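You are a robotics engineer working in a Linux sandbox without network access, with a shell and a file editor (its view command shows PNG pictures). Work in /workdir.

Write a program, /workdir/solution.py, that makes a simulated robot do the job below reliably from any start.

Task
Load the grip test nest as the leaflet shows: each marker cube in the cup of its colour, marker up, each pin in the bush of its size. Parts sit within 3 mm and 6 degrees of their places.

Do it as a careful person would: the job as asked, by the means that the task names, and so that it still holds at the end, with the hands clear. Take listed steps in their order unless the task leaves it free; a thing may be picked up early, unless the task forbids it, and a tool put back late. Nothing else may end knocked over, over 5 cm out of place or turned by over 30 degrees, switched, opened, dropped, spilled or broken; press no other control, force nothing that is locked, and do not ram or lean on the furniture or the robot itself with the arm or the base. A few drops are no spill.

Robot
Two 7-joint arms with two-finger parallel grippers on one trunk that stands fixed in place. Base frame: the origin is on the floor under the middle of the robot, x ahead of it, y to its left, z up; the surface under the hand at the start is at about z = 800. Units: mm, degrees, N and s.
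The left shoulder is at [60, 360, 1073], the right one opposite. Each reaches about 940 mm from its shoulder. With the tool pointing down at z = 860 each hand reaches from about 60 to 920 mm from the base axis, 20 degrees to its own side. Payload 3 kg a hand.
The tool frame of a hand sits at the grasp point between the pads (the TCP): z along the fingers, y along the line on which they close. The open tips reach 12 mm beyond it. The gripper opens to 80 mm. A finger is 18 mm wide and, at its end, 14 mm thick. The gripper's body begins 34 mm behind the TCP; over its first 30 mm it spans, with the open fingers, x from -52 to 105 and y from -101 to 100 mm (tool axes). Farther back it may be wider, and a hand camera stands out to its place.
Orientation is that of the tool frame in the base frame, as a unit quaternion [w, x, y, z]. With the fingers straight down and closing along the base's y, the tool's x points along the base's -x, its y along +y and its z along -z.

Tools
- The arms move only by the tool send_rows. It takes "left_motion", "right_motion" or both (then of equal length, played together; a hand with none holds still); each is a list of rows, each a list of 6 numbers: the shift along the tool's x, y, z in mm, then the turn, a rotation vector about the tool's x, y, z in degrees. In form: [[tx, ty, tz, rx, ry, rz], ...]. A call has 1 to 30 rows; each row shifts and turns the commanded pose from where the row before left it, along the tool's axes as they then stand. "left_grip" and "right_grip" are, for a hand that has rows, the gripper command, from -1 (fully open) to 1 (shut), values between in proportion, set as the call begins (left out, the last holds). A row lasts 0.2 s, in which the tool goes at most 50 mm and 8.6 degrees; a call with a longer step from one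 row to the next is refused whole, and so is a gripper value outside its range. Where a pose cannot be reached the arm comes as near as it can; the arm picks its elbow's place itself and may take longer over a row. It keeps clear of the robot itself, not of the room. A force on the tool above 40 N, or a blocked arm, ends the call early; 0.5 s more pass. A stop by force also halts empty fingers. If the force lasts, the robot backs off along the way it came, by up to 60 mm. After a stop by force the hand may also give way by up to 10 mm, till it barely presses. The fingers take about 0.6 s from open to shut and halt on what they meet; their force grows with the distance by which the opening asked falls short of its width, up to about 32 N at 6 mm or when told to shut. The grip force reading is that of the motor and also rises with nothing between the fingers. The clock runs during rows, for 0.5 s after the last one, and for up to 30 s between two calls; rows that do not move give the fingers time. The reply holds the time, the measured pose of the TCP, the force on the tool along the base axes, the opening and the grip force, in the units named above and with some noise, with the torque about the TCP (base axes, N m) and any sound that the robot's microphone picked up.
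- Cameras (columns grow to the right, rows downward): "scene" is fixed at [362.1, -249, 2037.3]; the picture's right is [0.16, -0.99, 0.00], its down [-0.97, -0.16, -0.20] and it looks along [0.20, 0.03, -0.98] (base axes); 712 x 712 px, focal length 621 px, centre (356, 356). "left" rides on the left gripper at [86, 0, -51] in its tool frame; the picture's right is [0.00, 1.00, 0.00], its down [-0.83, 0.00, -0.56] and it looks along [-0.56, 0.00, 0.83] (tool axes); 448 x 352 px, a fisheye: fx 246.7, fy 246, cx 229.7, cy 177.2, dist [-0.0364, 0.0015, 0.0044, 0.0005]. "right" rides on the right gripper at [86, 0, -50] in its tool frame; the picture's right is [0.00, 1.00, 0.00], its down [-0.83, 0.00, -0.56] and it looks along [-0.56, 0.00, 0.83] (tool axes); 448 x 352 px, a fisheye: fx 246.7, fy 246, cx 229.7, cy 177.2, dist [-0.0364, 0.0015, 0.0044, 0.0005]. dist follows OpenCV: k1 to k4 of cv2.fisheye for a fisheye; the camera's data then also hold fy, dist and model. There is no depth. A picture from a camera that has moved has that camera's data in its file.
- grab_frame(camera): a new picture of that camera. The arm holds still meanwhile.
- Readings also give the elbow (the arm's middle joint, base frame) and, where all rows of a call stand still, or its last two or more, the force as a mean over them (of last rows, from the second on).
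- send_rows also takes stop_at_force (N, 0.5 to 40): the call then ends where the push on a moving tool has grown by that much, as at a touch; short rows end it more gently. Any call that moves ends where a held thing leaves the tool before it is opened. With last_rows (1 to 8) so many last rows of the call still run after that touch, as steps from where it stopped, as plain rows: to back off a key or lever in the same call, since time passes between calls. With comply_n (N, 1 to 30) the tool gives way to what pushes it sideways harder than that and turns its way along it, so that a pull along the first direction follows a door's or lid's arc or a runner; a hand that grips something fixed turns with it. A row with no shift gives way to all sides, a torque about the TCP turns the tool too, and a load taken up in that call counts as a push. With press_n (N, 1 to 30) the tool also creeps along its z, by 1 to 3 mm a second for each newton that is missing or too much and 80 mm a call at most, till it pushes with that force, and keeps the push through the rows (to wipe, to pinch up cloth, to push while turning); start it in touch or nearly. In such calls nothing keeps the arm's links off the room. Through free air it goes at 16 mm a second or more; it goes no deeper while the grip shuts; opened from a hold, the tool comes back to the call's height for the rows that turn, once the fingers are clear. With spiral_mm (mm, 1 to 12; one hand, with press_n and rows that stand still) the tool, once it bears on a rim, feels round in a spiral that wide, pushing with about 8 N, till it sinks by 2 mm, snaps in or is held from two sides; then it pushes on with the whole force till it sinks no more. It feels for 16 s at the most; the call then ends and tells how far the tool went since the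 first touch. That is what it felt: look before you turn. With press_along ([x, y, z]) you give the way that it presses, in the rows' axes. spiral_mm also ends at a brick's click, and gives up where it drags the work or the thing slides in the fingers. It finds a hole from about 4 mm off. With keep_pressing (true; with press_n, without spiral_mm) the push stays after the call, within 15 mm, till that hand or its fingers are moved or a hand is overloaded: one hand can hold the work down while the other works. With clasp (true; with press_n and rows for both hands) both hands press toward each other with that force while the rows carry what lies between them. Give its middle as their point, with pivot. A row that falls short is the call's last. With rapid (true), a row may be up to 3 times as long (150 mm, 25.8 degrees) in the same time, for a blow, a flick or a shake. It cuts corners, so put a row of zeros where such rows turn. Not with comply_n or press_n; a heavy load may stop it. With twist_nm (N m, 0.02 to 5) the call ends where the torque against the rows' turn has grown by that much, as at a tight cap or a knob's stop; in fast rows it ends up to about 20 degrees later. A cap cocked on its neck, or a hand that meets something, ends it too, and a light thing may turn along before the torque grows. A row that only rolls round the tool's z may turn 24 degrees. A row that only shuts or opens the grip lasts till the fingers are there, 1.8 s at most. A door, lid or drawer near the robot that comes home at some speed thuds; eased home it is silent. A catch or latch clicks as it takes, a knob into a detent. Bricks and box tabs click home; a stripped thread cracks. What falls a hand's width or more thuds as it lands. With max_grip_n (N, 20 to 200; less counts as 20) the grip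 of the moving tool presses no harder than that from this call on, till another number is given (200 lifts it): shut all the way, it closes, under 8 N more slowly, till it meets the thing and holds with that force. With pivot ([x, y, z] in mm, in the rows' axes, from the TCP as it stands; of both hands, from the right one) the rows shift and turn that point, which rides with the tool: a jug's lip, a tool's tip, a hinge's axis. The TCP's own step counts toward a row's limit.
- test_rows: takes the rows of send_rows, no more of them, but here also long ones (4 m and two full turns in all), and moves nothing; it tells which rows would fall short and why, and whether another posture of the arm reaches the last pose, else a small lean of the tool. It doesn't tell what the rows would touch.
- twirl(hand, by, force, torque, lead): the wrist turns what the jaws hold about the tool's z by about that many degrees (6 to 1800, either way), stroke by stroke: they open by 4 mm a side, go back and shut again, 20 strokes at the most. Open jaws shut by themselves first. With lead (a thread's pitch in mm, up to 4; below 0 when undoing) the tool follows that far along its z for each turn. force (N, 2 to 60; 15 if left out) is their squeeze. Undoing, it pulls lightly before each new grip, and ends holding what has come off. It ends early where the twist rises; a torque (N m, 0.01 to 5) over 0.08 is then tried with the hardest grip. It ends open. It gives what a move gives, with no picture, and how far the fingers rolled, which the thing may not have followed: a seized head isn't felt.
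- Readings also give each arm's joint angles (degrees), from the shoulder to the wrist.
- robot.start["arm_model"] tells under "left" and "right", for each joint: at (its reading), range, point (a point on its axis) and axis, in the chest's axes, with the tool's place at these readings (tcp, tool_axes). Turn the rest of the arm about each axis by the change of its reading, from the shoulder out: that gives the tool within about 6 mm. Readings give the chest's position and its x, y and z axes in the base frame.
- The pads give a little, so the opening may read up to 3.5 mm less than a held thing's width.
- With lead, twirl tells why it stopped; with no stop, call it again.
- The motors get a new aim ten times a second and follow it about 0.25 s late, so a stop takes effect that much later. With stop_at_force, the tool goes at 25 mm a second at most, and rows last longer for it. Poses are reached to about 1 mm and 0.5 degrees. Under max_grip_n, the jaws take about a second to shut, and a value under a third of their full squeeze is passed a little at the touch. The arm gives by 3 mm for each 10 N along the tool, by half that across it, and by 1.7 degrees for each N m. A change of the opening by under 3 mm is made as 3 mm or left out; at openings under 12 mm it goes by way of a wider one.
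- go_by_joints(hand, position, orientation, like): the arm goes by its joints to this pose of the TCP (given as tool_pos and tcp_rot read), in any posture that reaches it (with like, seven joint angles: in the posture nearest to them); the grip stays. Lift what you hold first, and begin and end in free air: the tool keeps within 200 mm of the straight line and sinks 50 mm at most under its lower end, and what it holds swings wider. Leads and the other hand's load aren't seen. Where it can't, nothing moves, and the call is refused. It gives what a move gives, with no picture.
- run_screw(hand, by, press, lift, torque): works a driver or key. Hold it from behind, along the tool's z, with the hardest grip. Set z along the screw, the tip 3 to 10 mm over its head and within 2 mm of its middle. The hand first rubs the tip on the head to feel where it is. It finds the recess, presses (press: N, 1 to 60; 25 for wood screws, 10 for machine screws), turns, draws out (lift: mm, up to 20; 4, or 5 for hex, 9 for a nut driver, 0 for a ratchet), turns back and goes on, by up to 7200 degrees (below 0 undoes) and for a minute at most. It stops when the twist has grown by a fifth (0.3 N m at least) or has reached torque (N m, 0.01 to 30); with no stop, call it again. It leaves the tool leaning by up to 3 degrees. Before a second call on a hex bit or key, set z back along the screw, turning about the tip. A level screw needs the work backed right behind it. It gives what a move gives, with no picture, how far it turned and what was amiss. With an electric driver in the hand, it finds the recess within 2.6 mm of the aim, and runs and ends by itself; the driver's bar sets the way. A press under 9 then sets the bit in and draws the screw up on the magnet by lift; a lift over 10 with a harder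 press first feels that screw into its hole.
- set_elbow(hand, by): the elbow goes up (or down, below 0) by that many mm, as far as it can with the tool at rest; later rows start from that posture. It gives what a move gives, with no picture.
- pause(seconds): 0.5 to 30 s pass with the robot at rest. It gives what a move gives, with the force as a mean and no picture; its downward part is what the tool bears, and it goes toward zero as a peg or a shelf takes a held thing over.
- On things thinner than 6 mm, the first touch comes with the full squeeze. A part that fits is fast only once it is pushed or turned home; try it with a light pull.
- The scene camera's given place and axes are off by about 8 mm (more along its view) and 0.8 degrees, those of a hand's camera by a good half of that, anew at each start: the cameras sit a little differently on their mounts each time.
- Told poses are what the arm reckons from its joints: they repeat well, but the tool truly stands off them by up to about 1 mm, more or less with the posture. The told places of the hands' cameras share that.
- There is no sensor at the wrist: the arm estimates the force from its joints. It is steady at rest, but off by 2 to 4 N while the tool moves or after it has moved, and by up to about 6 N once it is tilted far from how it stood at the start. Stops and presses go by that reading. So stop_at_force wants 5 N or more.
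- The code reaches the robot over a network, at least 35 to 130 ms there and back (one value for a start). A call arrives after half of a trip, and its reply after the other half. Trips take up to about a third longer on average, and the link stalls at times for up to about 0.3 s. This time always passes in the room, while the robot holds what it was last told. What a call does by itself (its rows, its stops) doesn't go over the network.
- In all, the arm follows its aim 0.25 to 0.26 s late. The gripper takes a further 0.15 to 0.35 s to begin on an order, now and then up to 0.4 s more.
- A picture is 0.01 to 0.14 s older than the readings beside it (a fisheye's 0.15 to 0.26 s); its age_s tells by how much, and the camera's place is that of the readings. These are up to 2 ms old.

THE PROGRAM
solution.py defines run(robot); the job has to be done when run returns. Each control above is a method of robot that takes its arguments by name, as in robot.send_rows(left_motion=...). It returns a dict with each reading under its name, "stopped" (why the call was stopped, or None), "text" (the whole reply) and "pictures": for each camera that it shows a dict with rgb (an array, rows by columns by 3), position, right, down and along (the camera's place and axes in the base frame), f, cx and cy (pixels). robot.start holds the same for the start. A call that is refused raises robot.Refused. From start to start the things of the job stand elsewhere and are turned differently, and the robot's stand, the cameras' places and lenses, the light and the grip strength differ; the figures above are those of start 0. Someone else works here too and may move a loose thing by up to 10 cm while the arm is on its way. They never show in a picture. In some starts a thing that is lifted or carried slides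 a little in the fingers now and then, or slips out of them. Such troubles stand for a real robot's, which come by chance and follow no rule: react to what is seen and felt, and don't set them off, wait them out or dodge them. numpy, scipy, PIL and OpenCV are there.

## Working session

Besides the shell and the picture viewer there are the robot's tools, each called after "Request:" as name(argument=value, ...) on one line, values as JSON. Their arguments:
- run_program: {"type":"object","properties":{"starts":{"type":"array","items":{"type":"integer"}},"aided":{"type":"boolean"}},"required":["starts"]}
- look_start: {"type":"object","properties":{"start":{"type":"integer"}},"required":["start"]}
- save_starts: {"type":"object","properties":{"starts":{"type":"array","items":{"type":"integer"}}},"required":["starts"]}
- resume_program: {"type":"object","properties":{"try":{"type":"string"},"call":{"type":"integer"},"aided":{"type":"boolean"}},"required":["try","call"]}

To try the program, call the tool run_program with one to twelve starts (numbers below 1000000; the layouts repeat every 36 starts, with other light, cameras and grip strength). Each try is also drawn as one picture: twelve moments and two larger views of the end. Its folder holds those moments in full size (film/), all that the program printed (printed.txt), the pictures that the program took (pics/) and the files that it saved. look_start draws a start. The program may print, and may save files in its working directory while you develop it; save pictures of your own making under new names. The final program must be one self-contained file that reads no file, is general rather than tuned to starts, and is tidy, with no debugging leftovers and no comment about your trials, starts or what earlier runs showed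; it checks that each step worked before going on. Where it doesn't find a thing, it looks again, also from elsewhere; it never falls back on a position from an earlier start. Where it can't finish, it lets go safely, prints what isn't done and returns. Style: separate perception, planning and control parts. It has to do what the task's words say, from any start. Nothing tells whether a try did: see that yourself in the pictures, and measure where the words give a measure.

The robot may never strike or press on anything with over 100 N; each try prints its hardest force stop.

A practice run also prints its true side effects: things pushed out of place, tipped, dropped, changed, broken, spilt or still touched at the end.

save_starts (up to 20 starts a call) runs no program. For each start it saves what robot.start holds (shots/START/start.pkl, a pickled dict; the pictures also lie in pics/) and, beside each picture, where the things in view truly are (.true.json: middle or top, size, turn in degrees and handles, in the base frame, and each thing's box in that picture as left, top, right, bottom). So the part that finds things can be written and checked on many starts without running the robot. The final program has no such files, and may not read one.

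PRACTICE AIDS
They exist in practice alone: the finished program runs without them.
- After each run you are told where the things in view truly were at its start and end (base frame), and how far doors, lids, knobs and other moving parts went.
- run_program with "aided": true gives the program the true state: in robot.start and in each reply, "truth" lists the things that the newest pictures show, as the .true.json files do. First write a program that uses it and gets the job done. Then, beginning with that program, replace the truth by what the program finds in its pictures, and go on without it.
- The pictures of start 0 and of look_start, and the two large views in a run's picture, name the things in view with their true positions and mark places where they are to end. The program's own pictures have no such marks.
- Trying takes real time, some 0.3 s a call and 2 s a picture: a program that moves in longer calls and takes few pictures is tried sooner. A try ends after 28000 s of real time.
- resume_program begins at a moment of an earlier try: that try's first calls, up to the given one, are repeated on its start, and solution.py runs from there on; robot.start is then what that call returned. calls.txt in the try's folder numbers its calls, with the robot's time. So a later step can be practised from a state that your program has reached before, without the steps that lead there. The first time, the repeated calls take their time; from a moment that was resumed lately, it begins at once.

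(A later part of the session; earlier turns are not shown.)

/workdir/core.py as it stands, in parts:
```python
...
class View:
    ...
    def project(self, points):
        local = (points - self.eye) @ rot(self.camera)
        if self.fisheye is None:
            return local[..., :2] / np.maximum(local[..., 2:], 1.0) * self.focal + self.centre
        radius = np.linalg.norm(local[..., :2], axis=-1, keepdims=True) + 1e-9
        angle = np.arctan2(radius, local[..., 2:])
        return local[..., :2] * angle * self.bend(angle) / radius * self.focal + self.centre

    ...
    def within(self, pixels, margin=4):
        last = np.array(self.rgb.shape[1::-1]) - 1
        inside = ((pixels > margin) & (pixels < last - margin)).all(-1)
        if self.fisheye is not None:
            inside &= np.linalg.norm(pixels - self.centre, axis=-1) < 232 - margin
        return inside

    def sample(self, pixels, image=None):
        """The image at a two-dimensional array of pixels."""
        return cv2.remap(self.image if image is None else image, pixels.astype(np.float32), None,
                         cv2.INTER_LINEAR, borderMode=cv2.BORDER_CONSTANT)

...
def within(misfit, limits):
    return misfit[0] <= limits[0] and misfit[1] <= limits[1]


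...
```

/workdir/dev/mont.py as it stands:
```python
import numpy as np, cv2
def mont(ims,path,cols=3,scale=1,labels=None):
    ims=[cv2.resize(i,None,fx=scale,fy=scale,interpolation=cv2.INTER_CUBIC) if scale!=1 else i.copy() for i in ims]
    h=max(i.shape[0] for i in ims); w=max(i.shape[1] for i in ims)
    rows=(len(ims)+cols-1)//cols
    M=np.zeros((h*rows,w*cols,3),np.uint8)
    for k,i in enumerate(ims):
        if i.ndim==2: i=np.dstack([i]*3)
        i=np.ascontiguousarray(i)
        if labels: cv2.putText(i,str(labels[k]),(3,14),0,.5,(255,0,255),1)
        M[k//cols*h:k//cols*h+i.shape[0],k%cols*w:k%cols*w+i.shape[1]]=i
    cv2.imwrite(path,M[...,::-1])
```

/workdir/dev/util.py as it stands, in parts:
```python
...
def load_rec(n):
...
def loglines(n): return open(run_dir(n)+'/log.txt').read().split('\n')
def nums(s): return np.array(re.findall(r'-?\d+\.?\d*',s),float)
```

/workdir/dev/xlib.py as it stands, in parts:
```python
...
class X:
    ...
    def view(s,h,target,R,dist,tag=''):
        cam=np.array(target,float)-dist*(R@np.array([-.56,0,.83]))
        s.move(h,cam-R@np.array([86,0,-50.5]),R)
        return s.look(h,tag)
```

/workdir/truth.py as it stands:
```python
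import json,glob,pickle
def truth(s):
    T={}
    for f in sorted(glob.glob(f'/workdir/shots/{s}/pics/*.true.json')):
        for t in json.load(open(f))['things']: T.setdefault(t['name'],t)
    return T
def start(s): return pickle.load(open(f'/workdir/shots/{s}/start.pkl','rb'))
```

```bash
cd /workdir/dev && cat steel_set.py steel_run.py; ls steel_look*; cat steel_look2.py 2>/dev/null | head -60; cat util.py | head -120; ls -la /tmp/steel*
```

```text
"""collects the searches for the steel pin from recorded runs"""
from util import *
import copy
out=[]
for n in ((8,30),(9,101),(9,106),(11,2),(11,9),(11,13),(13,13),(13,2),(13,21),(16,0),(16,10),(17,7),(22,17),(23,12),(23,25)):
    try: V,M=load_rec(n)
    except Exception as e: print(n,e); continue
    L=loglines(n); W=World(); P={p.name:p for p in W.parts}; T={t.name:t for t in W.fixtures+W.parts}; pics=[]; nf=0
    for l in L:
        m=re.match(r'#(\d+) pic (\w+)',l)
        if m: pics.append(int(m.group(1)))
        m=re.match(r'\s+sight (.+?) \d \[(.*?)\] y(\S+) t(\S+)',l)
        if m and T[m.group(1)] in W.fixtures and (V[pics[-1]].cam!='scene' or T[m.group(1)].pose is None or m.group(1)=='bench' or pics[-1]<70):
            q=flat(*nums(m.group(2))[:2],800,float(m.group(3))); t=T[m.group(1)]
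            if t.pose is None or apart(q,t.pose)[0]<50: W.put(t,q)
        m=re.match(r'\s+CHECK (\w+) \[',l)
        if m: P[m.group(1)].pose=W.nest.seat(P[m.group(1)]); W.set_holder(P[m.group(1)],W.nest)
        m=re.match(r'PLACE (\w+)',l)
        if m: W.forget(P[m.group(1)])
        m=re.match(r'\s+DISCOVER steel \[(.*?)\] (\d) (.*)',l)
        if m:
            p=P['steel']; W.forget(p); hit=m.group(3).startswith('True')
            if hit or nf<4:
                nf+=not hit
                vs=[V[k] for k in pics[-int(m.group(2)):]]
                out.append((n,pics[-1],copy.deepcopy(W),vs,nums(m.group(1)),re.sub(r'\s+',' ',m.group(3))))
    print(n,len(out),flush=True); del V
for o in out:
    for v in o[3]: v.image=v.image.astype(np.float16)
pickle.dump(out,open('/tmp/steel.pkl','wb'))
from util import *
D=pickle.load(open('/tmp/steel.pkl','rb')); part=int(sys.argv[1]); R={}
for i,(n,k,W,vs,spot,txt) in enumerate(D):
    if i%2!=part: continue
    for v in vs: v.image=v.image.astype(np.float32)
    p=W.parts[6]; c=W.candidates(p,vs,spot); R[i]=c; b=best_of(c,p,vs)
    print(i,n,k,txt[:50],'=>',b and '%s t%.0f m%.2f'%(pos(b.pose).round(),angle_between(rot(b.pose)[:,2],Z),merit(b)),flush=True)
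pickle.dump(R,open('/tmp/steel_r%d.pkl'%part,'wb'))
steel_look.py
steel_look2.py
from util import *
D=pickle.load(open('/tmp/steel.pkl','rb')); R={**pickle.load(open('/tmp/steel_r0.pkl','rb')),**pickle.load(open('/tmp/steel_r1.pkl','rb'))}
for i in sorted(R):
    n,k,W,vs,spot,txt=D[i]; p=W.parts[6]
    for v in vs: v.image=v.image.astype(np.float32)
    b=best_of(R[i],p,vs)
    if i in (38,42,43):
        x=nums(txt); b=fit(p,pose(x[:3],turn(Z,x[3])),vs,W.solids(p),ANY_WAY)
    if b is None: continue
    st=np.array([streakiness(p,b.pose[None],[v])[0] for v in vs])
    print(i,'m%.2f n%d'%(merit(b),b.count),st*100,'mean %.2f  max %.2f'%(merit(b)+2*st.mean(),merit(b)+2*st.max()))
import sys,pickle,os; sys.path.insert(0,os.environ.get('CORE_DIR','/workdir')); sys.path.insert(0,'/workdir/dev')
from core import *
from mont import mont
from truth import truth,start
np.set_printoptions(suppress=True,precision=2,linewidth=160)
def tool_of(r,h):
    q=r[h+'_tcp_rot']; return pose(r[h+'_tool_pos'],Rotation.from_quat([*q[1:],q[0]]).as_matrix())
def load(path,M):
    S=pickle.load(open(path,'rb'))
    return [View(s[2]['pictures'][s[1]],M[s[1]],*((inverse(View(s[2]['pictures'][s[1]],Mount()).told)@tool_of(s[3],s[1]),s[3][s[1]+'_width']) if s[1]!='scene' else ())) for s in S]
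def mounts(): return {k:Mount() for k in ('left','right','scene')}
def draw(view,items,others=Boxes(),k=2,crop=None):
    im=cv2.resize(view.rgb,None,fx=k,fy=k,interpolation=cv2.INTER_CUBIC); allp=[]
    for t,p in items:
        rest=Boxes.join(u.solid.placed(q) for u,q in items if u is not t)
        g=visible_edges(t,p,view,others+rest); m=match_edges(view,g,1.5)
        for q in view.project(g.points): cv2.circle(im,tuple(((q+.5)*k-.5).round().astype(int).tolist()),1,(255,0,255),-1); allp.append(q)
        for q in m.pixels: cv2.circle(im,tuple(((q+.5)*k-.5).round().astype(int).tolist()),1,(0,255,255),-1)
    if crop and allp:
        c=(np.mean(allp,0)*k).astype(int); x=int(np.clip(c[0]-crop//2,0,im.shape[1]-crop)); y=int(np.clip(c[1]-crop//2,0,im.shape[0]-crop)); im=im[y:y+crop,x:x+crop]
    return im
def desc(T): return '%s yaw %.2f tilt %.2f'%(pos(T),yaw_of(T),angle_between(rot(T)[:,2],Z))
def wire(im,view,boxes,k,col=(0,255,0)):
    for F,h in zip(boxes.frames,boxes.halves):
        for ax in range(3):
            i,j=[a for a in range(3) if a!=ax]
            for si in (1,-1):
                for sj in (1,-1):
                    P=np.zeros((30,3)); P[:,ax]=np.linspace(-h[ax],h[ax],30); P[:,i]=si*h[i]; P[:,j]=sj*h[j]
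                    q=view.project(transform(F,P)); ok=view.within(q,0)
                    q=((q+.5)*k-.5).round().astype(int)
                    for a in range(29):
                        if ok[a] and ok[a+1]: cv2.line(im,tuple(q[a].tolist()),tuple(q[a+1].tolist()),col,1)
    return im
def big(view,k): return cv2.resize(view.rgb,None,fx=k,fy=k,interpolation=cv2.INTER_CUBIC)
import glob,re
def run_dir(n): return '/workdir/runs/%03d_start%d'%n if isinstance(n,tuple) else glob.glob('/workdir/runs/%03d_*'%n)[0]
def load_rec(n):
    d=run_dir(n); S,C=pickle.load(open(d+'/rec.pkl','rb')); M=mounts(); cam=None
    for l in open(d+'/log.txt'):
        m=re.match(r'#\d+ pic (\w+)',l)
        if m: cam=m.group(1)
        m=re.match(r'\s+calib (\w+) \[(.*)\]',l)
        if m: M['scene' if m.group(1)=='scene' else cam].offset=nudged(np.eye(4),np.array(m.group(2).split(),float))
    tfc={h:inverse(View(S['pictures'][h],Mount()).told)@tool_of(S,h) for h in HANDS}; V={}; last=S
    for i,(name,k,r) in enumerate(C,1):
        if name=='grab_frame':
            c=k['camera']; V[i]=View(r['pictures'][c],M[c],*((tfc[c],last[c+'_width']) if c!='scene' else ())); V[i].cam=c
        elif isinstance(r,dict) and 'clock' in r: last=r
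    return V,M

def calls(n): return pickle.load(open(run_dir(n)+'/rec.pkl','rb'))[1]
def loglines(n): return open(run_dir(n)+'/log.txt').read().split('\n')
def nums(s): return np.array(re.findall(r'-?\d+\.?\d*',s),float)
-rw-r--r-- 1 agent agent 207285703 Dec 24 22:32 /tmp/steel.pkl
-rw-r--r-- 1 agent agent     12097 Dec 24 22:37 /tmp/steel_r0.pkl
-rw-r--r-- 1 agent agent      8423 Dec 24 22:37 /tmp/steel_r1.pkl
```

```bash
cd /workdir && cat src/c_view.py; cat dev/hooks.py
```

```text
# ======================================================================================
# Perception
# ======================================================================================


class Mount:
    """How a camera truly sits, relative to the place that is told for it."""

    def __init__(self):
        self.offset = np.eye(4)


class View:
    """One picture, balanced so that the bench is a neutral grey of 1, with its camera model."""

    def __init__(self, picture, mount, tool_from_camera=None, opening=80.0):
        axes = np.array([picture["right"], picture["down"], picture["along"]], float).T
        self.told = pose(picture["position"], Rotation.from_matrix(axes).as_matrix())
        self.mount, self.tool, self.hand = mount, None, Boxes()
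        if tool_from_camera is not None:
            self.tool = self.told @ tool_from_camera
            self.hand = (PALM + fingers(opening)).grown(1.0).placed(self.tool)
        self.focal = np.array([picture["f"], picture.get("fy", picture["f"])])
        self.centre = np.array([picture["cx"], picture["cy"]])
        self.fisheye = picture["dist"] if picture.get("model") == "fisheye" else None
        self.rgb = picture["rgb"]
        image = cv2.GaussianBlur(self.rgb.astype(np.float32), (0, 0), 0.6)
        pixels = image[::4, ::4].reshape(-1, 3)
        low, high = np.percentile(pixels.sum(1), (55, 85))
        grey = np.median(pixels[(pixels.sum(1) >= low) & (pixels.sum(1) <= high)], axis=0)
        self.image = image / np.maximum(grey, 1.0)

    @property
    def camera(self):
        return self.told @ self.mount.offset

    @property
    def eye(self):
        return pos(self.camera)

    def bend(self, angle):
        return np.polyval([*self.fisheye[::-1], 1.0], angle * angle)

    def project(self, points):
        local = (points - self.eye) @ rot(self.camera)
        if self.fisheye is None:
            return local[..., :2] / np.maximum(local[..., 2:], 1.0) * self.focal + self.centre
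        radius = np.linalg.norm(local[..., :2], axis=-1, keepdims=True) + 1e-9
        angle = np.arctan2(radius, local[..., 2:])
        return local[..., :2] * angle * self.bend(angle) / radius * self.focal + self.centre

    def rays(self, pixels):
        plane = (np.asarray(pixels, float) - self.centre) / self.focal
        radius = np.linalg.norm(plane, axis=-1, keepdims=True) + 1e-9
        angle = np.arctan(radius)
        if self.fisheye is not None:
            for _ in range(6):
                angle = radius / self.bend(angle)
        local = np.concatenate([plane * np.sin(angle) / radius, np.cos(angle)], axis=-1)
        return local @ rot(self.camera).T

    def on_level(self, pixels, z):
        """Where the rays of these pixels meet the level plane at height z."""
        rays = self.rays(pixels)
        return self.eye + rays * (z - self.eye[2]) / np.minimum(rays[..., 2:], -0.02)

    def within(self, pixels, margin=4):
        last = np.array(self.rgb.shape[1::-1]) - 1
        inside = ((pixels > margin) & (pixels < last - margin)).all(-1)
        if self.fisheye is not None:
            inside &= np.linalg.norm(pixels - self.centre, axis=-1) < 232 - margin
        return inside

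    def sample(self, pixels, image=None):
        """The image at a two-dimensional array of pixels."""
        return cv2.remap(self.image if image is None else image, pixels.astype(np.float32), None,
                         cv2.INTER_LINEAR, borderMode=cv2.BORDER_CONSTANT)

    def chroma(self):
        """Hue and saturation of each pixel."""
        a, b = np.moveaxis(self.image @ HUE_AXES.T.astype(np.float32), 2, 0)
        return np.degrees(np.arctan2(b, a)), np.hypot(a, b) / (self.image.mean(2) + 0.1)

    def likeness(self, name):
        """From 0 to 1, how much each pixel has the named thing's colour."""
        (hue, saturation), (middle, spread) = self.chroma, HUES[name]
        strong = np.clip((saturation - 0.14) / 0.16, 0.0, 1.0)
        return (strong * np.exp(-(wrap(hue - middle) / spread) ** 4)).astype(np.float32)

    def shows(self, points, others):
        """Which points are in the picture and hidden neither by the hand nor by the others."""
        return self.within(self.project(points)) & ~(self.hand + others).hide(points, self.eye)


def visible_edges(thing, place, view, others):
    own = Boxes() if thing.convex else thing.solid.grown(-0.3).placed(place)
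    group = place_edges(thing.edges(transform(inverse(place), view.eye)), place)
    return pick_edges(group, view.shows(group.points, others + own))


# Edge samples matched in a picture: the model's points, the pixels found for them, the edges'
# normals in the picture, the trust in each, and how many samples were looked for.
Matches = namedtuple("Matches", "points pixels normals weights sought")


def match_edges(view, group, window):
    """Finds each model edge in the picture, within window pixels across it."""
    if not len(group.points):
        return Matches(np.zeros((0, 3)), np.zeros((0, 2)), np.zeros((0, 2)), np.zeros(0), 0)
    pixels = view.project(group.points)
    along = unit(view.project(group.points + 0.1 * group.along) - pixels)
    normals = along[:, ::-1] * (1, -1)
    inward = view.project(group.points + 0.1 * group.inward) - pixels
    normals *= np.sign(np.sum(normals * inward, 1, keepdims=True) + 1e-12)
    steps = np.arange(-np.ceil(2 * window) - 2, np.ceil(2 * window) + 3) / 2
    track = pixels[:, None] + steps[:, None] * normals[:, None]
    profile = np.mean([view.sample(track + k * along[:, None]) for k in (-1.3, 0, 1.3)], axis=0)
    slope, steps = profile[:, 2:] - profile[:, :-2], steps[2:-2]
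    response = np.where(group.contrast.any(1)[:, None],
                        np.einsum("nkc,nc->nk", slope, group.contrast),
                        np.sqrt(np.mean(slope ** 2, axis=2)))
    before, here, after = response[:, :-2], response[:, 1:-1], response[:, 2:]
    peaks = np.where((here > before) & (here >= after) & (here > 0.012), here, 0.0)
    best = (np.sqrt(peaks) * np.exp(-(steps / window) ** 2)).argmax(1)
    rows = np.arange(len(best))
    found = peaks[rows, best] > 0
    before, here, after = before[rows, best], here[rows, best], after[rows, best]
    offset = steps[best] + 0.25 * (before - after) / np.minimum(before - 2 * here + after, -1e-9)
    return Matches(group.points[found], (pixels + offset[:, None] * normals)[found], normals[found],
                   np.minimum(here[found] / 0.05, 1.0), len(found))


def freedom(shift=30.0, lift=30.0, tilt=20.0, spin=20.0):
    """How far a fit may take a pose from its first guess, along and about the base axes."""
    return np.array([shift, shift, lift, tilt, tilt, spin])


ON_LEVEL = freedom(lift=0.05, tilt=0.01)
UPRIGHT = freedom(tilt=0.01)
TRACK = freedom(lift=1.0, tilt=0.2)
SHIFT_ONLY = freedom(tilt=0.2, spin=0.2)
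ANY_WAY = freedom()
MOUNT_PLAY = np.array([4.0, 4.0, 4.0, 0.5, 0.5, 0.5])
COARSE, FINE = (8.0, 5.0, 3.0, 2.0, 1.5), (3.0, 2.0, 1.5)
PIXEL_NOISE, EDGE_BLEED = 0.5, 0.5

# A fitted pose, the share of the model's edges that the pictures confirm, and their number.
Fit = namedtuple("Fit", "pose share count")


def twist_between(a, b):
    return np.r_[pos(b) - pos(a), to_rotvec(rot(b) @ rot(a).T)]


def edge_errors(view, matches, points):
    """The pixel errors across the edges, and their gradients with respect to the points."""
    pixels = view.project(points)
    gradient = np.stack([np.sum((view.project(points + 0.05 * axis) - pixels) * matches.normals, 1)
                         for axis in np.eye(3)], axis=1) / 0.05
    return np.sum((pixels - matches.pixels) * matches.normals, 1), gradient


def edge_equations(view, matches, points, centre, window):
    """Normal equations of the edge errors: for a twist of a thing, then of the camera's mount."""
    error, gradient = edge_errors(view, matches, points)
    about_thing = np.radians(np.cross(points - centre, gradient))
    about_eye = np.radians(np.cross(points - view.eye, gradient))
    jacobian = np.c_[gradient, about_thing, -gradient @ rot(view.told), -about_eye @ rot(view.told)]
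    weight = matches.weights / (1 + (error / max(0.4, window / 3)) ** 2) / PIXEL_NOISE ** 2
    # Light and blur move all edges in or out alike, which must not count as size.
    common = weight @ jacobian / (weight.sum() + 1 / EDGE_BLEED ** 2)
    weighted = weight[:, None] * (jacobian - common)
    return weighted.T @ jacobian, -weighted.T @ error


def prior_equations(guesses, places, stiffness, mount):
    """Normal equations that hold each pose near its guess, and the mount's offset small."""
    normals = [stiffness.copy() for _ in places] + [np.diag(MOUNT_PLAY ** -2.0)]
    offsets = [twist_between(guess, place) for (_, guess), place in zip(guesses, places)]
    offsets.append(twist_between(np.eye(4), (mount or Mount()).offset))
    right = np.concatenate([-normal @ offset for normal, offset in zip(normals, offsets)])
    for (thing, _), place, normal in zip(guesses, places, normals):
        if thing.round:  # a spin about its own axis doesn't show
            normal[3:, 3:] += 1e4 * np.outer(rot(place)[:, 2], rot(place)[:, 2])
    return block_diag(*normals), right


def match_all(things, places, views, others, window):
    """For each thing in each view: its index, the view, the matches, their points in its axes."""
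    sightings = []
    for (index, thing), view in itertools.product(enumerate(things), views):
        rest = Boxes.join(t.solid.placed(p) for t, p in zip(things, places) if t is not thing)
        group = visible_edges(thing, places[index], view, others + rest)
        matches = match_edges(view, group, window)
        sightings.append((index, view, matches, transform(inverse(places[index]), matches.points)))
    return sightings


def graded(places, sightings):
    """The fits for these poses."""
    confirmed, sought = np.zeros((2, len(places)))
    for index, view, matches, local in sightings:
        error = edge_errors(view, matches, transform(places[index], local))[0]
        error -= np.clip(np.median(error), -EDGE_BLEED, EDGE_BLEED) if len(error) else 0.0
        confirmed[index] += np.sum(np.minimum(2 * matches.weights, 1.0) * (np.abs(error) < 1.0))
        sought[index] += matches.sought
    return list(map(Fit, places, confirmed / np.maximum(sought, 1), confirmed))


def fit_together(guesses, views, others, play, windows=COARSE, mount=None, axes=np.eye(3)):
    """Fits things, given as (thing, pose) pairs, to the views; also their mount, if given.

    play is the freedom of each pose along and about the given axes.
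    """
    things, places = zip(*guesses)
    whiten = np.kron(np.eye(2), axes.T) / play[:, None]
    for window in windows:
        sightings = match_all(things, places, views, others, window)
        for _ in range(3):
            normal, right = prior_equations(guesses, places, whiten.T @ whiten, mount)
            for index, view, matches, local in sightings:
                points = transform(places[index], local)
                a, b = edge_equations(view, matches, points, pos(places[index]), window)
                unknowns = np.r_[6 * index:6 * index + 6, -6:0][:12 if mount else 6]
                normal[np.ix_(unknowns, unknowns)] += a[:len(unknowns), :len(unknowns)]
                right[unknowns] += b[:len(unknowns)]
            *steps, mount_step = np.linalg.solve(normal, right).reshape(-1, 6)
            places = [nudged(place, step) for place, step in zip(places, steps)]
            if mount:
                mount.offset = nudged(mount.offset, mount_step)
    return graded(places, sightings)


def nudged(place, twist):
    return pose(pos(place) + twist[:3], from_rotvec(twist[3:]) @ rot(place))


def fit(thing, guess, views, others, play, windows=COARSE, axes=np.eye(3)):
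    return fit_together([(thing, guess)], views, others, play, windows, axes=axes)[0]




# ---------------- development hooks ----------------
import pickle as _pk, time as _time, traceback as _tb, sys as _sys
np.set_printoptions(suppress=True, precision=2, linewidth=170)
_LOG = []
def _log(*a):
    s = ' '.join(str(x) for x in a); _LOG.append(s)
    if _ECHO: print(s)
_ECHO = False
def _d(T): return '%s y%.1f t%.1f' % (pos(T), yaw_of(T), angle_between(rot(T)[:, 2], Z))
class _Rec:
    def __init__(s, robot): s._r = robot; s.start = robot.start; s.Refused = robot.Refused; s.calls = []; s.pics = 0
    def __getattr__(s, name):
        def call(**k):
            try: r = getattr(s._r, name)(**k)
            except s.Refused as e:
                s.calls.append((name, k, str(e))); _log('REFUSED', name, e); raise
            s.calls.append((name, k, r)); n = len(s.calls)
            if name == 'grab_frame': _log('#%d' % n, 'pic', k['camera'])
            elif name == 'test_rows':
                if 'short' in r['text']: _log('#%d' % n, 'test', r['text'][:400])
            else:
                h = 'left' if 'left_motion' in k or k.get('hand') == 'left' else 'right'; q = r[h + '_tcp_rot']
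                _log('#%d' % n, '%.0fs' % r['clock'], h[0], len(k.get(h + '_motion', [])), r[h + '_tool_pos'], tool_angles(Rotation.from_quat([*q[1:], q[0]]).as_matrix()).round(1), 'w', r[h + '_width'], 'F', r[h + '_ft_force'], 'q', np.round(r[h + '_joint angles']).astype(int), [a for a in k if 'motion' not in a] or '', (r['stopped'] or '')[:60], r['text'][-300:] if 'spiral_mm' in k else '')
            return r
        return call
def _wrap(owner, name, after):
    f = owner[name] if isinstance(owner, dict) else getattr(owner, name)
    def g(*a, **k):
        before = getattr(a[1], 'pose', None) if len(a) > 1 else None
        t = _time.process_time(); r = f(*a, **k); after(r, _time.process_time() - t, before, *a, **k); return r
    if isinstance(owner, dict): owner[name] = g
    else: setattr(owner, name, g)
def _sight(r, t, before, w, thing, views, play=None):
    _log('   sight', thing.name, len(views), 'none' if r is None else '%s m%.2f n%.0f' % (_d(r.pose), merit(r), r.count), '' if r is None or before is None else 'd %s' % twist_between(before, r.pose), '%.1fs' % t)
_wrap(World, 'sighting', _sight)
_wrap(World, 'calibrate_hand', lambda r, t, b, w, things, views: _log('   calib', r, twist_between(np.eye(4), views[0].mount.offset)))
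_wrap(World, 'calibrate_scene', lambda r, t, b, w, view, known: _log('   calib scene', twist_between(np.eye(4), view.mount.offset)))
def _held(r, t, b, part, grip, view, others):
    f = fit(part, view.tool @ r, [view], others, SLID * 0.0001, (1.5,), rot(view.tool))
    _log('   held', part.name, pos(r), 'd', twist_between(grip, r), 'm%.2f n%.0f' % (merit(f), f.count), '%.1fs' % t)
_wrap(globals(), 'see_held', _held)
_wrap(globals(), 'plan_transfer', lambda r, t, b, w, part, *a, **k: _log('PLAN', part.name, 'none' if r is None else '%s cost %.1f open %.0f' % (r.hand, r.cost, r.opening), '%.1fs' % t))
_wrap(World, 'confirm', lambda r, t, b, w, part, views: _log('   CHECK', part.name, 'lost' if part.pose is None else np.array(part.misfit(part.pose, w.nest.seat(part)))))
_wrap(World, 'leads', lambda r, t, b, *a: _log('   LEADS', [x[:2].round().tolist() for x in r[:8]]))
_wrap(globals(), 'plan_place', lambda r, t, b, w, part, hand, grips, *a: len(grips) == 1 and _log('PLACE', part.name, 'none' if r is None else 'seat=%s cost %.1f %s' % (r.seated, r.cost, _d(r.target))))
_wrap(World, 'discover', lambda r, t, b, w, part, views, spot: _log('   DISCOVER', part.name, spot, len(views), r, _d(part.pose) + ' m%.2f' % merit(fit(part, part.pose, views, w.solids(part), ON_LEVEL * .001, (1.5,))) if r else '', part.holder and part.holder.name, '%.1fs' % t))
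_wrap(globals(), 'with_marker', lambda r, t, b, cube, place, views, others: _log('   marker', cube.name, 'same' if np.allclose(r, place) else 'CHANGED', marker_contrast(cube, place, views, others), marker_contrast(cube, r, views, others)))
_init = Setback.__init__
def _sb(s, *a): _init(s, *a); _log('SETBACK', *a)
Setback.__init__ = _sb
_run = run
def run(robot):
    rec = _Rec(robot)
    try: _run(rec)
    except Exception: _log(_tb.format_exc()); print(_tb.format_exc()[-1500:])
    finally:
        if not _ECHO:
            open('log.txt', 'w').write('\n'.join(_LOG) + '\n'); _pk.dump((rec.start, rec.calls), open('rec.pkl', 'wb'))
```

```bash
cd /workdir && for s in 18 19; do echo == $s; grep -n -E "INJECT|LEADS|DISCOVER|SETBACK" runs/026_start$s/log.txt | cut -c1-190 | head -90; done; cat dev/blind.py dev/drops2.py
```

```text
== 18
309:INJECT drop steel nestside [ 773.5 -325.2  942.6]
311:SETBACK it slipped out of the fingers
353:   LEADS blind [ 703.6 -254.9  818. ]
362:   DISCOVER steel [ 703.6 -254.9  818. ] 3 False  None 11.5s
365:   LEADS close [[651.0, -429.0], [897.0, -343.0], [1080.0, 50.0], [697.0, -388.0]]
373:   DISCOVER steel [ 650.57 -428.56  818.  ] 3 False  None 12.5s
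380:   DISCOVER steel [ 896.57 -343.06  818.  ] 3 True [ 912.49 -346.7   927.42] y-38.7 t58.9 m0.58 None 10.8s
390:SETBACK the fingers did not close on it squarely
398:   LEADS blind [ 843.04 -276.62  818.  ]
405:   DISCOVER steel [ 843.04 -276.62  818.  ] 3 True [ 856.3  -312.85  809.02] y179.5 t90.0 m0.62 None 12.5s
415:SETBACK the fingers did not close on it squarely
423:   LEADS blind [ 788.88 -241.07  818.  ]
431:   DISCOVER steel [ 788.88 -241.07  818.  ] 3 True [ 767.61 -187.91  800.72] y168.1 t90.0 m0.58 None 10.8s
440:   LEADS blind [ 697.61 -117.91  818.  ]
448:   DISCOVER steel [ 697.61 -117.91  818.  ] 3 False  None 11.4s
451:   LEADS close [[1082.0, 53.0], [609.0, 101.0], [1082.0, -40.0], [870.0, -138.0]]
460:   DISCOVER steel [1081.78   52.61  818.  ] 3 False  None 9.9s
467:   DISCOVER steel [609.28 100.61 818.  ] 3 True [593.63 131.13 813.32] y3.5 t90.0 m0.79 None 1.1s
490:   LEADS blind [523.63 201.13 818.  ]
499:   DISCOVER steel [523.63 201.13 818.  ] 3 True [534.88 185.5  811.46] y94.3 t90.0 m0.48 None 10.9s
508:SETBACK the fingers met something on the way down
518:   LEADS blind [466.28 255.79 818.  ]
527:   DISCOVER steel [466.28 255.79 818.  ] 3 False  None 11.1s
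530:   LEADS close [[555.0, 193.0], [689.0, 331.0], [513.0, 118.0], [510.0, 142.0]]
537:   DISCOVER steel [555.18 193.44 818.  ] 3 True [550.17 196.4  807.04] y-87.4 t90.0 m0.47 None 10.8s
556:   LEADS blind [480.17 266.4  818.  ]
565:   DISCOVER steel [480.17 266.4  818.  ] 3 True [487.35 296.89 813.67] y0.1 t90.1 m0.55 None 11.4s
577:SETBACK the fingers did not close on it squarely
585:   LEADS blind [416.94 366.82 818.  ]
594:   DISCOVER steel [416.94 366.82 818.  ] 3 False  None 11.1s
597:   LEADS close [[493.0, 369.0], [553.0, 193.0], [688.0, 331.0], [658.0, 225.0]]
604:   DISCOVER steel [492.98 368.62 818.  ] 3 True [495.84 336.95 816.69] y-0.5 t90.0 m0.80 None 1.2s
614:SETBACK the fingers did not close on it squarely
623:   LEADS blind [425.05 409.67 818.  ]
632:   DISCOVER steel [425.05 409.67 818.  ] 3 False  None 10.9s
635:   LEADS close [[688.0, 332.0], [553.0, 194.0], [501.0, 338.0], [528.0, 338.0]]
642:   DISCOVER steel [688.42 331.7  818.  ] 3 True [701.45 331.27 818.44] y0.3 t90.1 m0.55 None 9.7s
653:   LEADS blind [631.45 401.27 818.  ]
662:   DISCOVER steel [631.45 401.27 818.  ] 3 True [609.47 429.16 814.2 ] y-90.6 t90.0 m0.54 None 9.9s
672:SETBACK the fingers did not close on it squarely
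682:   LEADS blind [538.43 499.98 818.  ]
691:   DISCOVER steel [538.43 499.98 818.  ] 3 False  None 10.4s
694:   LEADS close [[553.0, 193.0], [661.0, 226.0], [512.0, 123.0], [527.0, 337.0]]
701:   DISCOVER steel [552.82 193.48 818.  ] 3 True [562.84 197.15 806.29] y92.1 t94.1 m0.65 None 11.5s
720:   LEADS blind [492.84 267.15 818.  ]
729:   DISCOVER steel [492.84 267.15 818.  ] 3 True [500.34 285.5  810.72] y8.1 t105.2 m0.71 None 10.6s
737:SETBACK the fingers met something on the way down
746:   LEADS blind [430.06 356.06 818.  ]
755:   DISCOVER steel [430.06 356.06 818.  ] 3 False  None 10.9s
758:   LEADS close [[510.0, 142.0], [500.0, 337.0], [492.0, 301.0], [528.0, 250.0]]
765:   DISCOVER steel [510.2  141.87 818.  ] 3 True [529.91 142.42 825.99] y-102.6 t36.0 m0.51 None 3.5s
784:   LEADS blind [459.91 212.42 818.  ]
793:   DISCOVER steel [459.91 212.42 818.  ] 3 False  None 9.9s
796:   LEADS close [[752.0, -59.0], [703.0, 346.0], [464.0, -125.0], [716.0, 11.0]]
806:   DISCOVER steel [752.07 -59.2  818.  ] 3 False  None 11.6s
815:   DISCOVER steel [702.57 345.8  818.  ] 3 True [703.99 357.06 814.58] y0.5 t90.1 m0.50 None 11.3s
826:   LEADS blind [633.99 427.06 818.  ]
835:   DISCOVER steel [633.99 427.06 818.  ] 3 True [626.52 429.8  816.64] y90.3 t90.0 m0.65 None 10.1s
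845:SETBACK the fingers did not close on it squarely
855:   LEADS blind [554.85 501.61 818.  ]
864:   DISCOVER steel [554.85 501.61 818.  ] 3 False  None 10.9s
867:   LEADS close [[657.0, 227.0], [528.0, 338.0], [722.0, 446.0], [707.0, 284.0]]
874:   DISCOVER steel [657.43 226.86 818.  ] 3 True [623.29 254.75 812.05] y-88.6 t85.7 m0.50 None 9.7s
892:   LEADS blind [553.29 324.75 818.  ]
901:   DISCOVER steel [553.29 324.75 818.  ] 3 False  None 6.9s
904:   LEADS close [[513.0, 121.0], [727.0, 138.0], [511.0, 94.0], [706.0, 283.0]]
911:   DISCOVER steel [512.6  121.12 818.  ] 3 True [518.85 108.94 816.03] y3.9 t90.1 m0.69 None 7.1s
928:SETBACK the fingers did not close on it squarely
936:   LEADS blind [450.95 173.3  818.  ]
945:   DISCOVER steel [450.95 173.3  818.  ] 3 False  None 9.5s
948:   LEADS close [[463.0, -124.0], [723.0, 9.0], [741.0, -129.0], [708.0, 131.0]]
957:   DISCOVER steel [ 463.19 -124.04  818.  ] 3 False  None 9.2s
968:   DISCOVER steel [722.69   9.46 818.  ] 3 False  None 10.4s
978:   DISCOVER steel [ 740.69 -128.54  818.  ] 3 True [ 741.02 -101.34  832.41] y-50.5 t47.7 m0.66 None 10.3s
988:SETBACK the fingers did not close on it squarely
996:   LEADS blind [672.78 -27.2  818.  ]
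1004:   DISCOVER steel [672.78 -27.2  818.  ] 3 False  None 10.4s
1009:   LEADS close [[978.0, 128.0], [989.0, 168.0], [1079.0, -61.0], [1079.0, -115.0]]
1016:   DISCOVER steel [978.25 127.65 818.  ] 3 True [972.64 113.79 811.73] y135.8 t95.4 m0.67 None 10.2s
1027:   LEADS blind [902.64 183.79 818.  ]
1036:   DISCOVER steel [902.64 183.79 818.  ] 3 False  None 8.3s
1039:   LEADS close [[988.0, 171.0], [977.0, 126.0], [1081.0, -27.0], [1079.0, -117.0]]
1046:   DISCOVER steel [987.54 170.66 818.  ] 3 True [1001.51  180.94  814.86] y-16.8 t68.1 m0.60 None 8.9s
1069:   LEADS blind [931.51 250.94 818.  ]
1078:   DISCOVER steel [931.51 250.94 818.  ] 3 False  None 7.1s
1081:   LEADS close [[971.0, 139.0], [790.0, 137.0], [601.0, 148.0], [959.0, 97.0]]
1088:   DISCOVER steel [971.47 138.93 818.  ] 3 True [990.91 123.26 802.93] y-36.4 t90.1 m0.67 None 6.8s
1099:   LEADS blind [920.91 193.26 818.  ]
1108:   DISCOVER steel [920.91 193.26 818.  ] 3 False  None 9.0s
1111:   LEADS close [[1081.0, -116.0], [1084.0, -30.0], [1082.0, 13.0], [989.0, 163.0]]
== 19
319:INJECT drop steel rack [635.3   1.2 942.2]
321:SETBACK it slipped out of the fingers
365:   LEADS blind [565.7  70.7 818. ]
375:   DISCOVER steel [565.7  70.7 818. ] 3 False  None 12.3s
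378:   LEADS close [[479.0, -162.0], [740.0, 114.0], [545.0, -177.0], [680.0, -147.0]]
388:   DISCOVER steel [ 479.28 -162.04  818.  ] 3 False  None 10.4s
398:   DISCOVER steel [740.28 113.96 818.  ] 3 False  None 11.7s
408:   DISCOVER steel [ 545.28 -177.04  818.  ] 3 False  None 12.6s
413:   LEADS close [[1028.0, 323.0], [606.0, -151.0], [623.0, 272.0], [953.0, -156.0]]
420:   DISCOVER steel [1027.98  322.63  818.  ] 3 True [1044.55  325.78  801.06] y141.0 t90.0 m0.71 None 11.1s
431:   LEADS blind [974.55 395.78 818.  ]
440:   DISCOVER steel [974.55 395.78 818.  ] 3 False  None 10.6s
443:   LEADS close [[1073.0, 438.0], [1069.0, 609.0], [653.0, 324.0], [1024.0, 331.0]]
450:   DISCOVER steel [1073.5   437.92  818.  ] 3 True [1082.71  445.69  915.77] y-2.6 t89.8 m0.81 None 3.9s
473:   LEADS blind [1012.71  515.69  818.  ]
482:   DISCOVER steel [1012.71  515.69  818.  ] 3 True [1074.32  527.71  928.71] y29.6 t94.3 m0.72 None 10.3s
493:   LEADS blind [1004.32  597.71  818.  ]
502:   DISCOVER steel [1004.32  597.71  818.  ] 3 True [942.38 607.54 947.7 ] y78.1 t101.2 m0.40 None 3.2s
525:   LEADS blind [872.38 677.54 818.  ]
534:   DISCOVER steel [872.38 677.54 818.  ] 3 False  None 11.7s
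537:   LEADS close [[1065.0, 610.0], [743.0, 536.0], [1074.0, 436.0], [651.0, 356.0]]
544:   DISCOVER steel [1065.21  609.88  818.  ] 3 True [1059.86  586.97  933.2 ] y-118.5 t65.1 m0.64 None 9.3s
555:   LEADS blind [989.86 656.97 818.  ]
564:   DISCOVER steel [989.86 656.97 818.  ] 3 False  None 10.1s
567:   LEADS close [[1076.0, 437.0], [987.0, 573.0], [1067.0, 606.0], [743.0, 548.0]]
574:   DISCOVER steel [1075.55  436.8   818.  ] 3 True [1085.24  445.19  917.68] y179.1 t90.1 m0.79 None 4.0s
605:INJECT drop brass block [855.4 351.5 909.1]
607:SETBACK it slipped out of the fingers
616:   LEADS blind [785.4 421.4 818. ]
626:   DISCOVER brass [785.4 421.4 818. ] 3 True [907.28 380.59 808.49] y13.2 t90.0 m0.94 None 4.1s

# ---- the overview gives no leads (practice only) ----
_SEED = 11
_P = {'copper': 0.0, 'steel': 1.0, 'brass': 0.5, 'blue': 0.0, 'green': 0.0, 'orange': 0.0, 'red': 0.0, 'yellow': 0.0}
def _few(w, part, *a):
    spot = part.whereabouts * (1, 1, 0) + SEARCH_Z * Z + (-70, 70, 0); _log('   LEADS blind', spot)
    return [spot]
World.leads = _few
_wrap(World, 'close_leads', lambda r, t, b, *a: _log('   LEADS close', [x[:2].round().tolist() for x in r[:4]]))

# ---- drops at awkward places (practice only) ----
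_travel = Arm.travel
_state = {}
def _spot(rng, w, part, hand):
    u = rng.uniform
    kinds = ['nest'] * 3 + ['nestside'] * 2 + ['rack', 'rackside'] if hand == 'right' else ['rack', 'rackside', 'block', 'console']
    k = kinds[rng.integers(len(kinds))]
    if k == 'nest': p = transform(w.nest.pose, [*[(0, 55), (-30, 72), (30, 72), (-70, -25), (70, -25), (0, -90)][rng.integers(6)], 0])
    if k == 'nestside': p = transform(w.nest.pose, [rng.choice([-125, 125]), u(-100, 130), 0])
    if k == 'rack': p = transform(w.rack.pose, [u(-90, 90), u(-60, 60), 0])
    if k == 'rackside': p = transform(w.rack.pose, [u(-100, 100), rng.choice([-100, 100]), 0])
    if k == 'block': p = transform(w.block.pose, [u(-60, 60), rng.choice([-50, 50]), 0])
    if k == 'console': p = transform(w.bench.pose, [u(-820, -600), -55, 0])
    return k, p
def _faulty(self, goal, world, opening=None, onward=()):
    if 'rng' not in _state: _state['rng'] = np.random.default_rng(int(self.robot.start['pictures']['scene']['rgb'][::7, ::7].sum()) + _SEED)
    rng = _state['rng']; part = self.part
    if part and _state.get(part.name, 0) < 1 and part.holder is None and rng.random() < _P.get(part.name, 0.25):
        k, p = _spot(rng, world, part, self.hand)
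        aim = pose(p * (1, 1, 0) + 870 * Z - rot(self.tool) @ pos(self.grip), rot(self.tool))
        try: _travel(self, aim, world)
        except (Slip, Blocked): raise
        except Setback: return _travel(self, goal, world, opening, onward)
        _state[part.name] = _state.get(part.name, 0) + 1
        self.part = None; w = part.width(self.grip)
        self.send([[0, 0, 0, 0, 3, 0], [0, 0, 0, 0, -3, 0]] * 2, opening=w + 8); _log('INJECT drop', part.name, k, pos(self.tool))
        self.part = part
        return self.send(STILL * 6, opening=0.0)
    if part and part.name not in _state and rng.random() < 0.5 and part.name in MARKERS: _state[part.name] = 1
    return _travel(self, goal, world, opening, onward)
Arm.travel = _faulty
_SEED = 6
_P = {'copper': 0.7, 'steel': 0.7, 'brass': 0.7, 'blue': 0.0, 'green': 0.4, 'orange': 0.5}
_call = _Rec.__getattr__
def _capped(s, name):
    if len(s.calls) > 1300: raise RuntimeError('too long')
    return _call(s, name)
_Rec.__getattr__ = _capped
```

```bash
cd /workdir/dev && cat > change_set.py <<'EOF'
"""the overview's change at each find of a pin"""
from util import *
def maps(view, earlier):
    change = view.image - earlier.image
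    detail = cv2.GaussianBlur(change, (0, 0), 1.0) - cv2.GaussianBlur(change, (0, 0), 8.0)
    detail = np.abs(detail).max(2)
    out=[]
    for s in (5.0,2.5):
        strength = cv2.GaussianBlur(np.minimum(detail, 0.15), (0, 0), s)
        out.append(strength/(np.median(strength) + 1e-4))
    return out
extra={(26,18):(771,-326,830),(26,19):(633,-2,852)}
tiles=[]
for n in ((8,30),(9,101),(9,106),(11,2),(11,9),(11,13),(13,13),(13,2),(13,21),(16,0),(16,10),(17,7),(22,17),(23,12),(23,25),(26,3),(26,18),(26,19)):
    V,M=load_rec(n); L=loglines(n); scenes=[]; first=None; done=False
    for l in L:
        m=re.match(r'#(\d+) pic scene',l)
        if m: scenes.append(int(m.group(1)))
        if 'calib scene' in l: first=scenes[-1]
        m=re.match(r'\s+DISCOVER steel \[(.*?)\] (\d) True \[(.*?)\] y(\S+) t(\S+) m(\S+) (.*)',l)
        if m:
            pts=[nums(m.group(3))]
            if n in extra and not done: pts.append(np.array(extra[n],float)); done=True
            v=V[scenes[-1]]; a,b=maps(v,V[first])
            for j,p in enumerate(pts):
                px=v.project(p[None])[None]
                print(n,scenes[-1],'TRUE' if j else '    ',p.round(),'t',m.group(5),'m',m.group(6),'in',v.within(px[0])[0],'change %.1f %.1f'%(v.sample(px,a)[0,0],v.sample(px,b)[0,0]),m.group(7)[:10],flush=True)
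    del V
EOF
export OMP_NUM_THREADS=1 OPENBLAS_NUM_THREADS=1; timeout 560 python change_set.py
```

```text
(8, 30) 269      [ 719. -529.  829.] t 0.1 m 0.90 in True change 3.9 2.1 None 1.6s
(9, 101) 183      [840. 244. 836.] t 4.5 m 0.67 in True change 11.6 17.6 pin block 
(9, 106) 285      [670. 163. 854.] t 5.9 m 0.48 in True change 5.0 5.3 None 6.3s
(11, 2) 309      [810. 287. 829.] t 90.0 m 0.58 in True change 31.4 35.9 None 4.6s
(11, 2) 334      [817. 261. 824.] t 90.0 m 0.72 in True change 27.3 30.3 None 4.8s
(11, 2) 347      [815. 263. 832.] t 103.1 m 0.24 in True change 31.2 37.8 None 6.7s
(11, 2) 364      [809. 299. 828.] t 90.0 m 0.53 in True change 27.4 27.2 None 5.4s
(11, 2) 377      [811. 288. 828.] t 90.0 m 0.56 in True change 31.7 36.8 None 4.9s
(11, 9) 387      [ 620. -161.  838.] t 0.1 m 0.79 in True change 23.4 33.5 None 1.5s
(13, 13) 410      [501. -68. 806.] t 90.0 m 0.78 in True change 30.0 35.4 None 1.5s
(13, 2) 385      [660. 196. 806.] t 89.9 m 0.77 in True change 32.2 41.5 None 13.4s
(13, 2) 415      [717. 195. 808.] t 89.9 m 0.69 in True change 25.6 28.5 None 11.0s
(13, 2) 439      [700. 328. 810.] t 94.5 m 0.52 in True change 17.9 22.8 None 8.8s
(13, 2) 452      [703. 329. 806.] t 90.0 m 0.62 in True change 17.9 23.0 None 7.4s
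(13, 2) 475      [702. 326. 810.] t 90.0 m 0.49 in True change 17.8 23.6 None 10.7s
(13, 2) 506      [703. 329. 806.] t 90.0 m 0.69 in True change 17.8 23.1 None 10.1s
(13, 2) 529      [628. 101. 836.] t 45.9 m 0.56 in True change 43.5 45.4 None 11.2s
(13, 21) 717      [708.  51. 824.] t 106.9 m 0.68 in True change 21.8 24.7 None 8.8s
(13, 21) 754      [561. -65. 830.] t 0.2 m 0.94 in True change 15.3 20.2 None 4.1s
(16, 0) 105      [738.  98. 807.] t 85.2 m 0.57 in True change 23.3 27.9 None 12.4s
(16, 0) 138      [337. -36. 829.] t 0.1 m 0.88 in True change 21.1 31.1 None 2.6s
(16, 10) 116      [790. -45. 808.] t 90.0 m 0.66 in True change 16.0 21.2 None 12.1s
(17, 7) 252      [633.  12. 829.] t 90.0 m 0.79 in True change 29.5 33.4 None 1.3s
(22, 17) 501      [780.  78. 836.] t 0.1 m 0.70 in True change 7.1 10.5 pin block 
(23, 12) 829      [ 646. -307.  814.] t 90.0 m 0.68 in True change 43.5 42.0 None 11.9s
(23, 25) 554      [ 672. -367.  840.] t 23.6 m 0.54 in True change 11.0 14.4 None 18.8s
(23, 25) 604      [ 938. -106.  889.] t 77.3 m 0.50 in True change 2.0 1.7 None 10.7s
(23, 25) 680      [939. -88. 926.] t 90.0 m 0.55 in True change 1.3 1.0 None 11.6s
(23, 25) 699      [947. -79. 923.] t 90.3 m 0.46 in True change 3.5 3.3 None 10.7s
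(23, 25) 718      [ 615. -462.  838.] t 13.7 m 0.57 in True change 17.5 18.3 None 17.7s
(23, 25) 740      [ 612. -484.  834.] t 18.9 m 0.51 in True change 14.2 16.3 None 17.8s
(23, 25) 829      [ 530. -693.  801.] t 90.0 m 0.50 in True change 11.6 11.9 None 10.9s
(23, 25) 876      [ 582. -693.  802.] t 90.0 m 0.58 in True change 8.4 6.9 None 10.7s
(23, 25) 896      [ 587. -693.  802.] t 90.0 m 0.66 in True change 8.6 8.8 None 10.6s
(23, 25) 935      [ 583. -693.  801.] t 90.0 m 0.58 in True change 8.2 6.5 None 12.7s
(26, 3) 208      [ 605. -517.  808.] t 90.0 m 0.83 in True change 15.7 14.7 None 1.7s
(26, 18) 211      [ 912. -347.  927.] t 58.9 m 0.58 in True change 1.0 1.0 None 10.8s
(26, 18) 211 TRUE [ 771. -326.  830.] t 58.9 m 0.58 in True change 17.1 20.4 None 10.8s
(26, 18) 253      [ 856. -313.  809.] t 90.0 m 0.62 in True change 2.5 1.8 None 12.5s
(26, 18) 274      [ 768. -188.  801.] t 90.0 m 0.58 in True change 0.9 0.8 None 10.8s
(26, 18) 287      [594. 131. 813.] t 90.0 m 0.79 in True change 1.0 0.9 None 1.1s
(26, 18) 328      [535. 186. 811.] t 90.0 m 0.48 in True change 0.9 0.8 None 10.9s
(26, 18) 354      [550. 196. 807.] t 90.0 m 0.47 in True change 1.6 1.5 None 10.8s
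(26, 18) 389      [487. 297. 814.] t 90.1 m 0.55 in True change 0.9 0.9 None 11.4s
(26, 18) 416      [496. 337. 817.] t 90.0 m 0.80 in True change 0.8 0.7 None 1.2s
(26, 18) 454      [701. 331. 818.] t 90.1 m 0.55 in True change 1.5 1.5 None 9.7s
(26, 18) 485      [609. 429. 814.] t 90.0 m 0.54 in True change 0.9 0.8 None 9.9s
(26, 18) 512      [563. 197. 806.] t 94.1 m 0.65 in True change 2.0 2.1 None 11.5s
(26, 18) 547      [500. 286. 811.] t 105.2 m 0.71 in True change 1.8 1.6 None 10.6s
(26, 18) 571      [530. 142. 826.] t 36.0 m 0.51 in True change 2.0 2.5 None 3.5s
(26, 18) 606      [704. 357. 815.] t 90.1 m 0.50 in True change 1.4 1.2 None 11.3s
(26, 18) 652      [627. 430. 817.] t 90.0 m 0.65 in True change 1.0 1.2 None 10.1s
(26, 18) 679      [623. 255. 812.] t 85.7 m 0.50 in True change 0.9 0.6 None 9.7s
(26, 18) 713      [519. 109. 816.] t 90.1 m 0.69 in True change 1.9 2.0 None 7.1s
(26, 18) 756      [ 741. -101.  832.] t 47.7 m 0.66 in True change 21.0 19.5 None 10.3s
(26, 18) 819      [973. 114. 812.] t 95.4 m 0.67 in True change 0.9 0.7 None 10.2s
(26, 18) 850      [1002.  181.  815.] t 68.1 m 0.60 in True change 0.9 0.9 None 8.9s
(26, 18) 882      [991. 123. 803.] t 90.1 m 0.67 in True change 1.0 1.0 None 6.8s
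(26, 18) 913      [592. 155. 813.] t 89.9 m 0.72 in True change 1.6 1.4 None 1.1s
(26, 19) 228      [1045.  326.  801.] t 90.0 m 0.71 in True change 0.9 0.8 None 11.1s
(26, 19) 228 TRUE [633.  -2. 852.] t 90.0 m 0.71 in True change 15.9 16.8 None 11.1s
(26, 19) 301      [1083.  446.  916.] t 89.8 m 0.81 in True change 0.9 0.8 None 3.9s
(26, 19) 333      [1074.  528.  929.] t 94.3 m 0.72 in True change 1.0 1.0 None 10.3s
(26, 19) 352      [942. 608. 948.] t 101.2 m 0.40 in True change 0.9 0.9 None 3.2s
(26, 19) 372      [1060.  587.  933.] t 65.1 m 0.64 in True change 1.0 1.2 None 9.3s
(26, 19) 403      [1085.  445.  918.] t 90.1 m 0.79 in True change 0.9 0.9 None 4.0s
```

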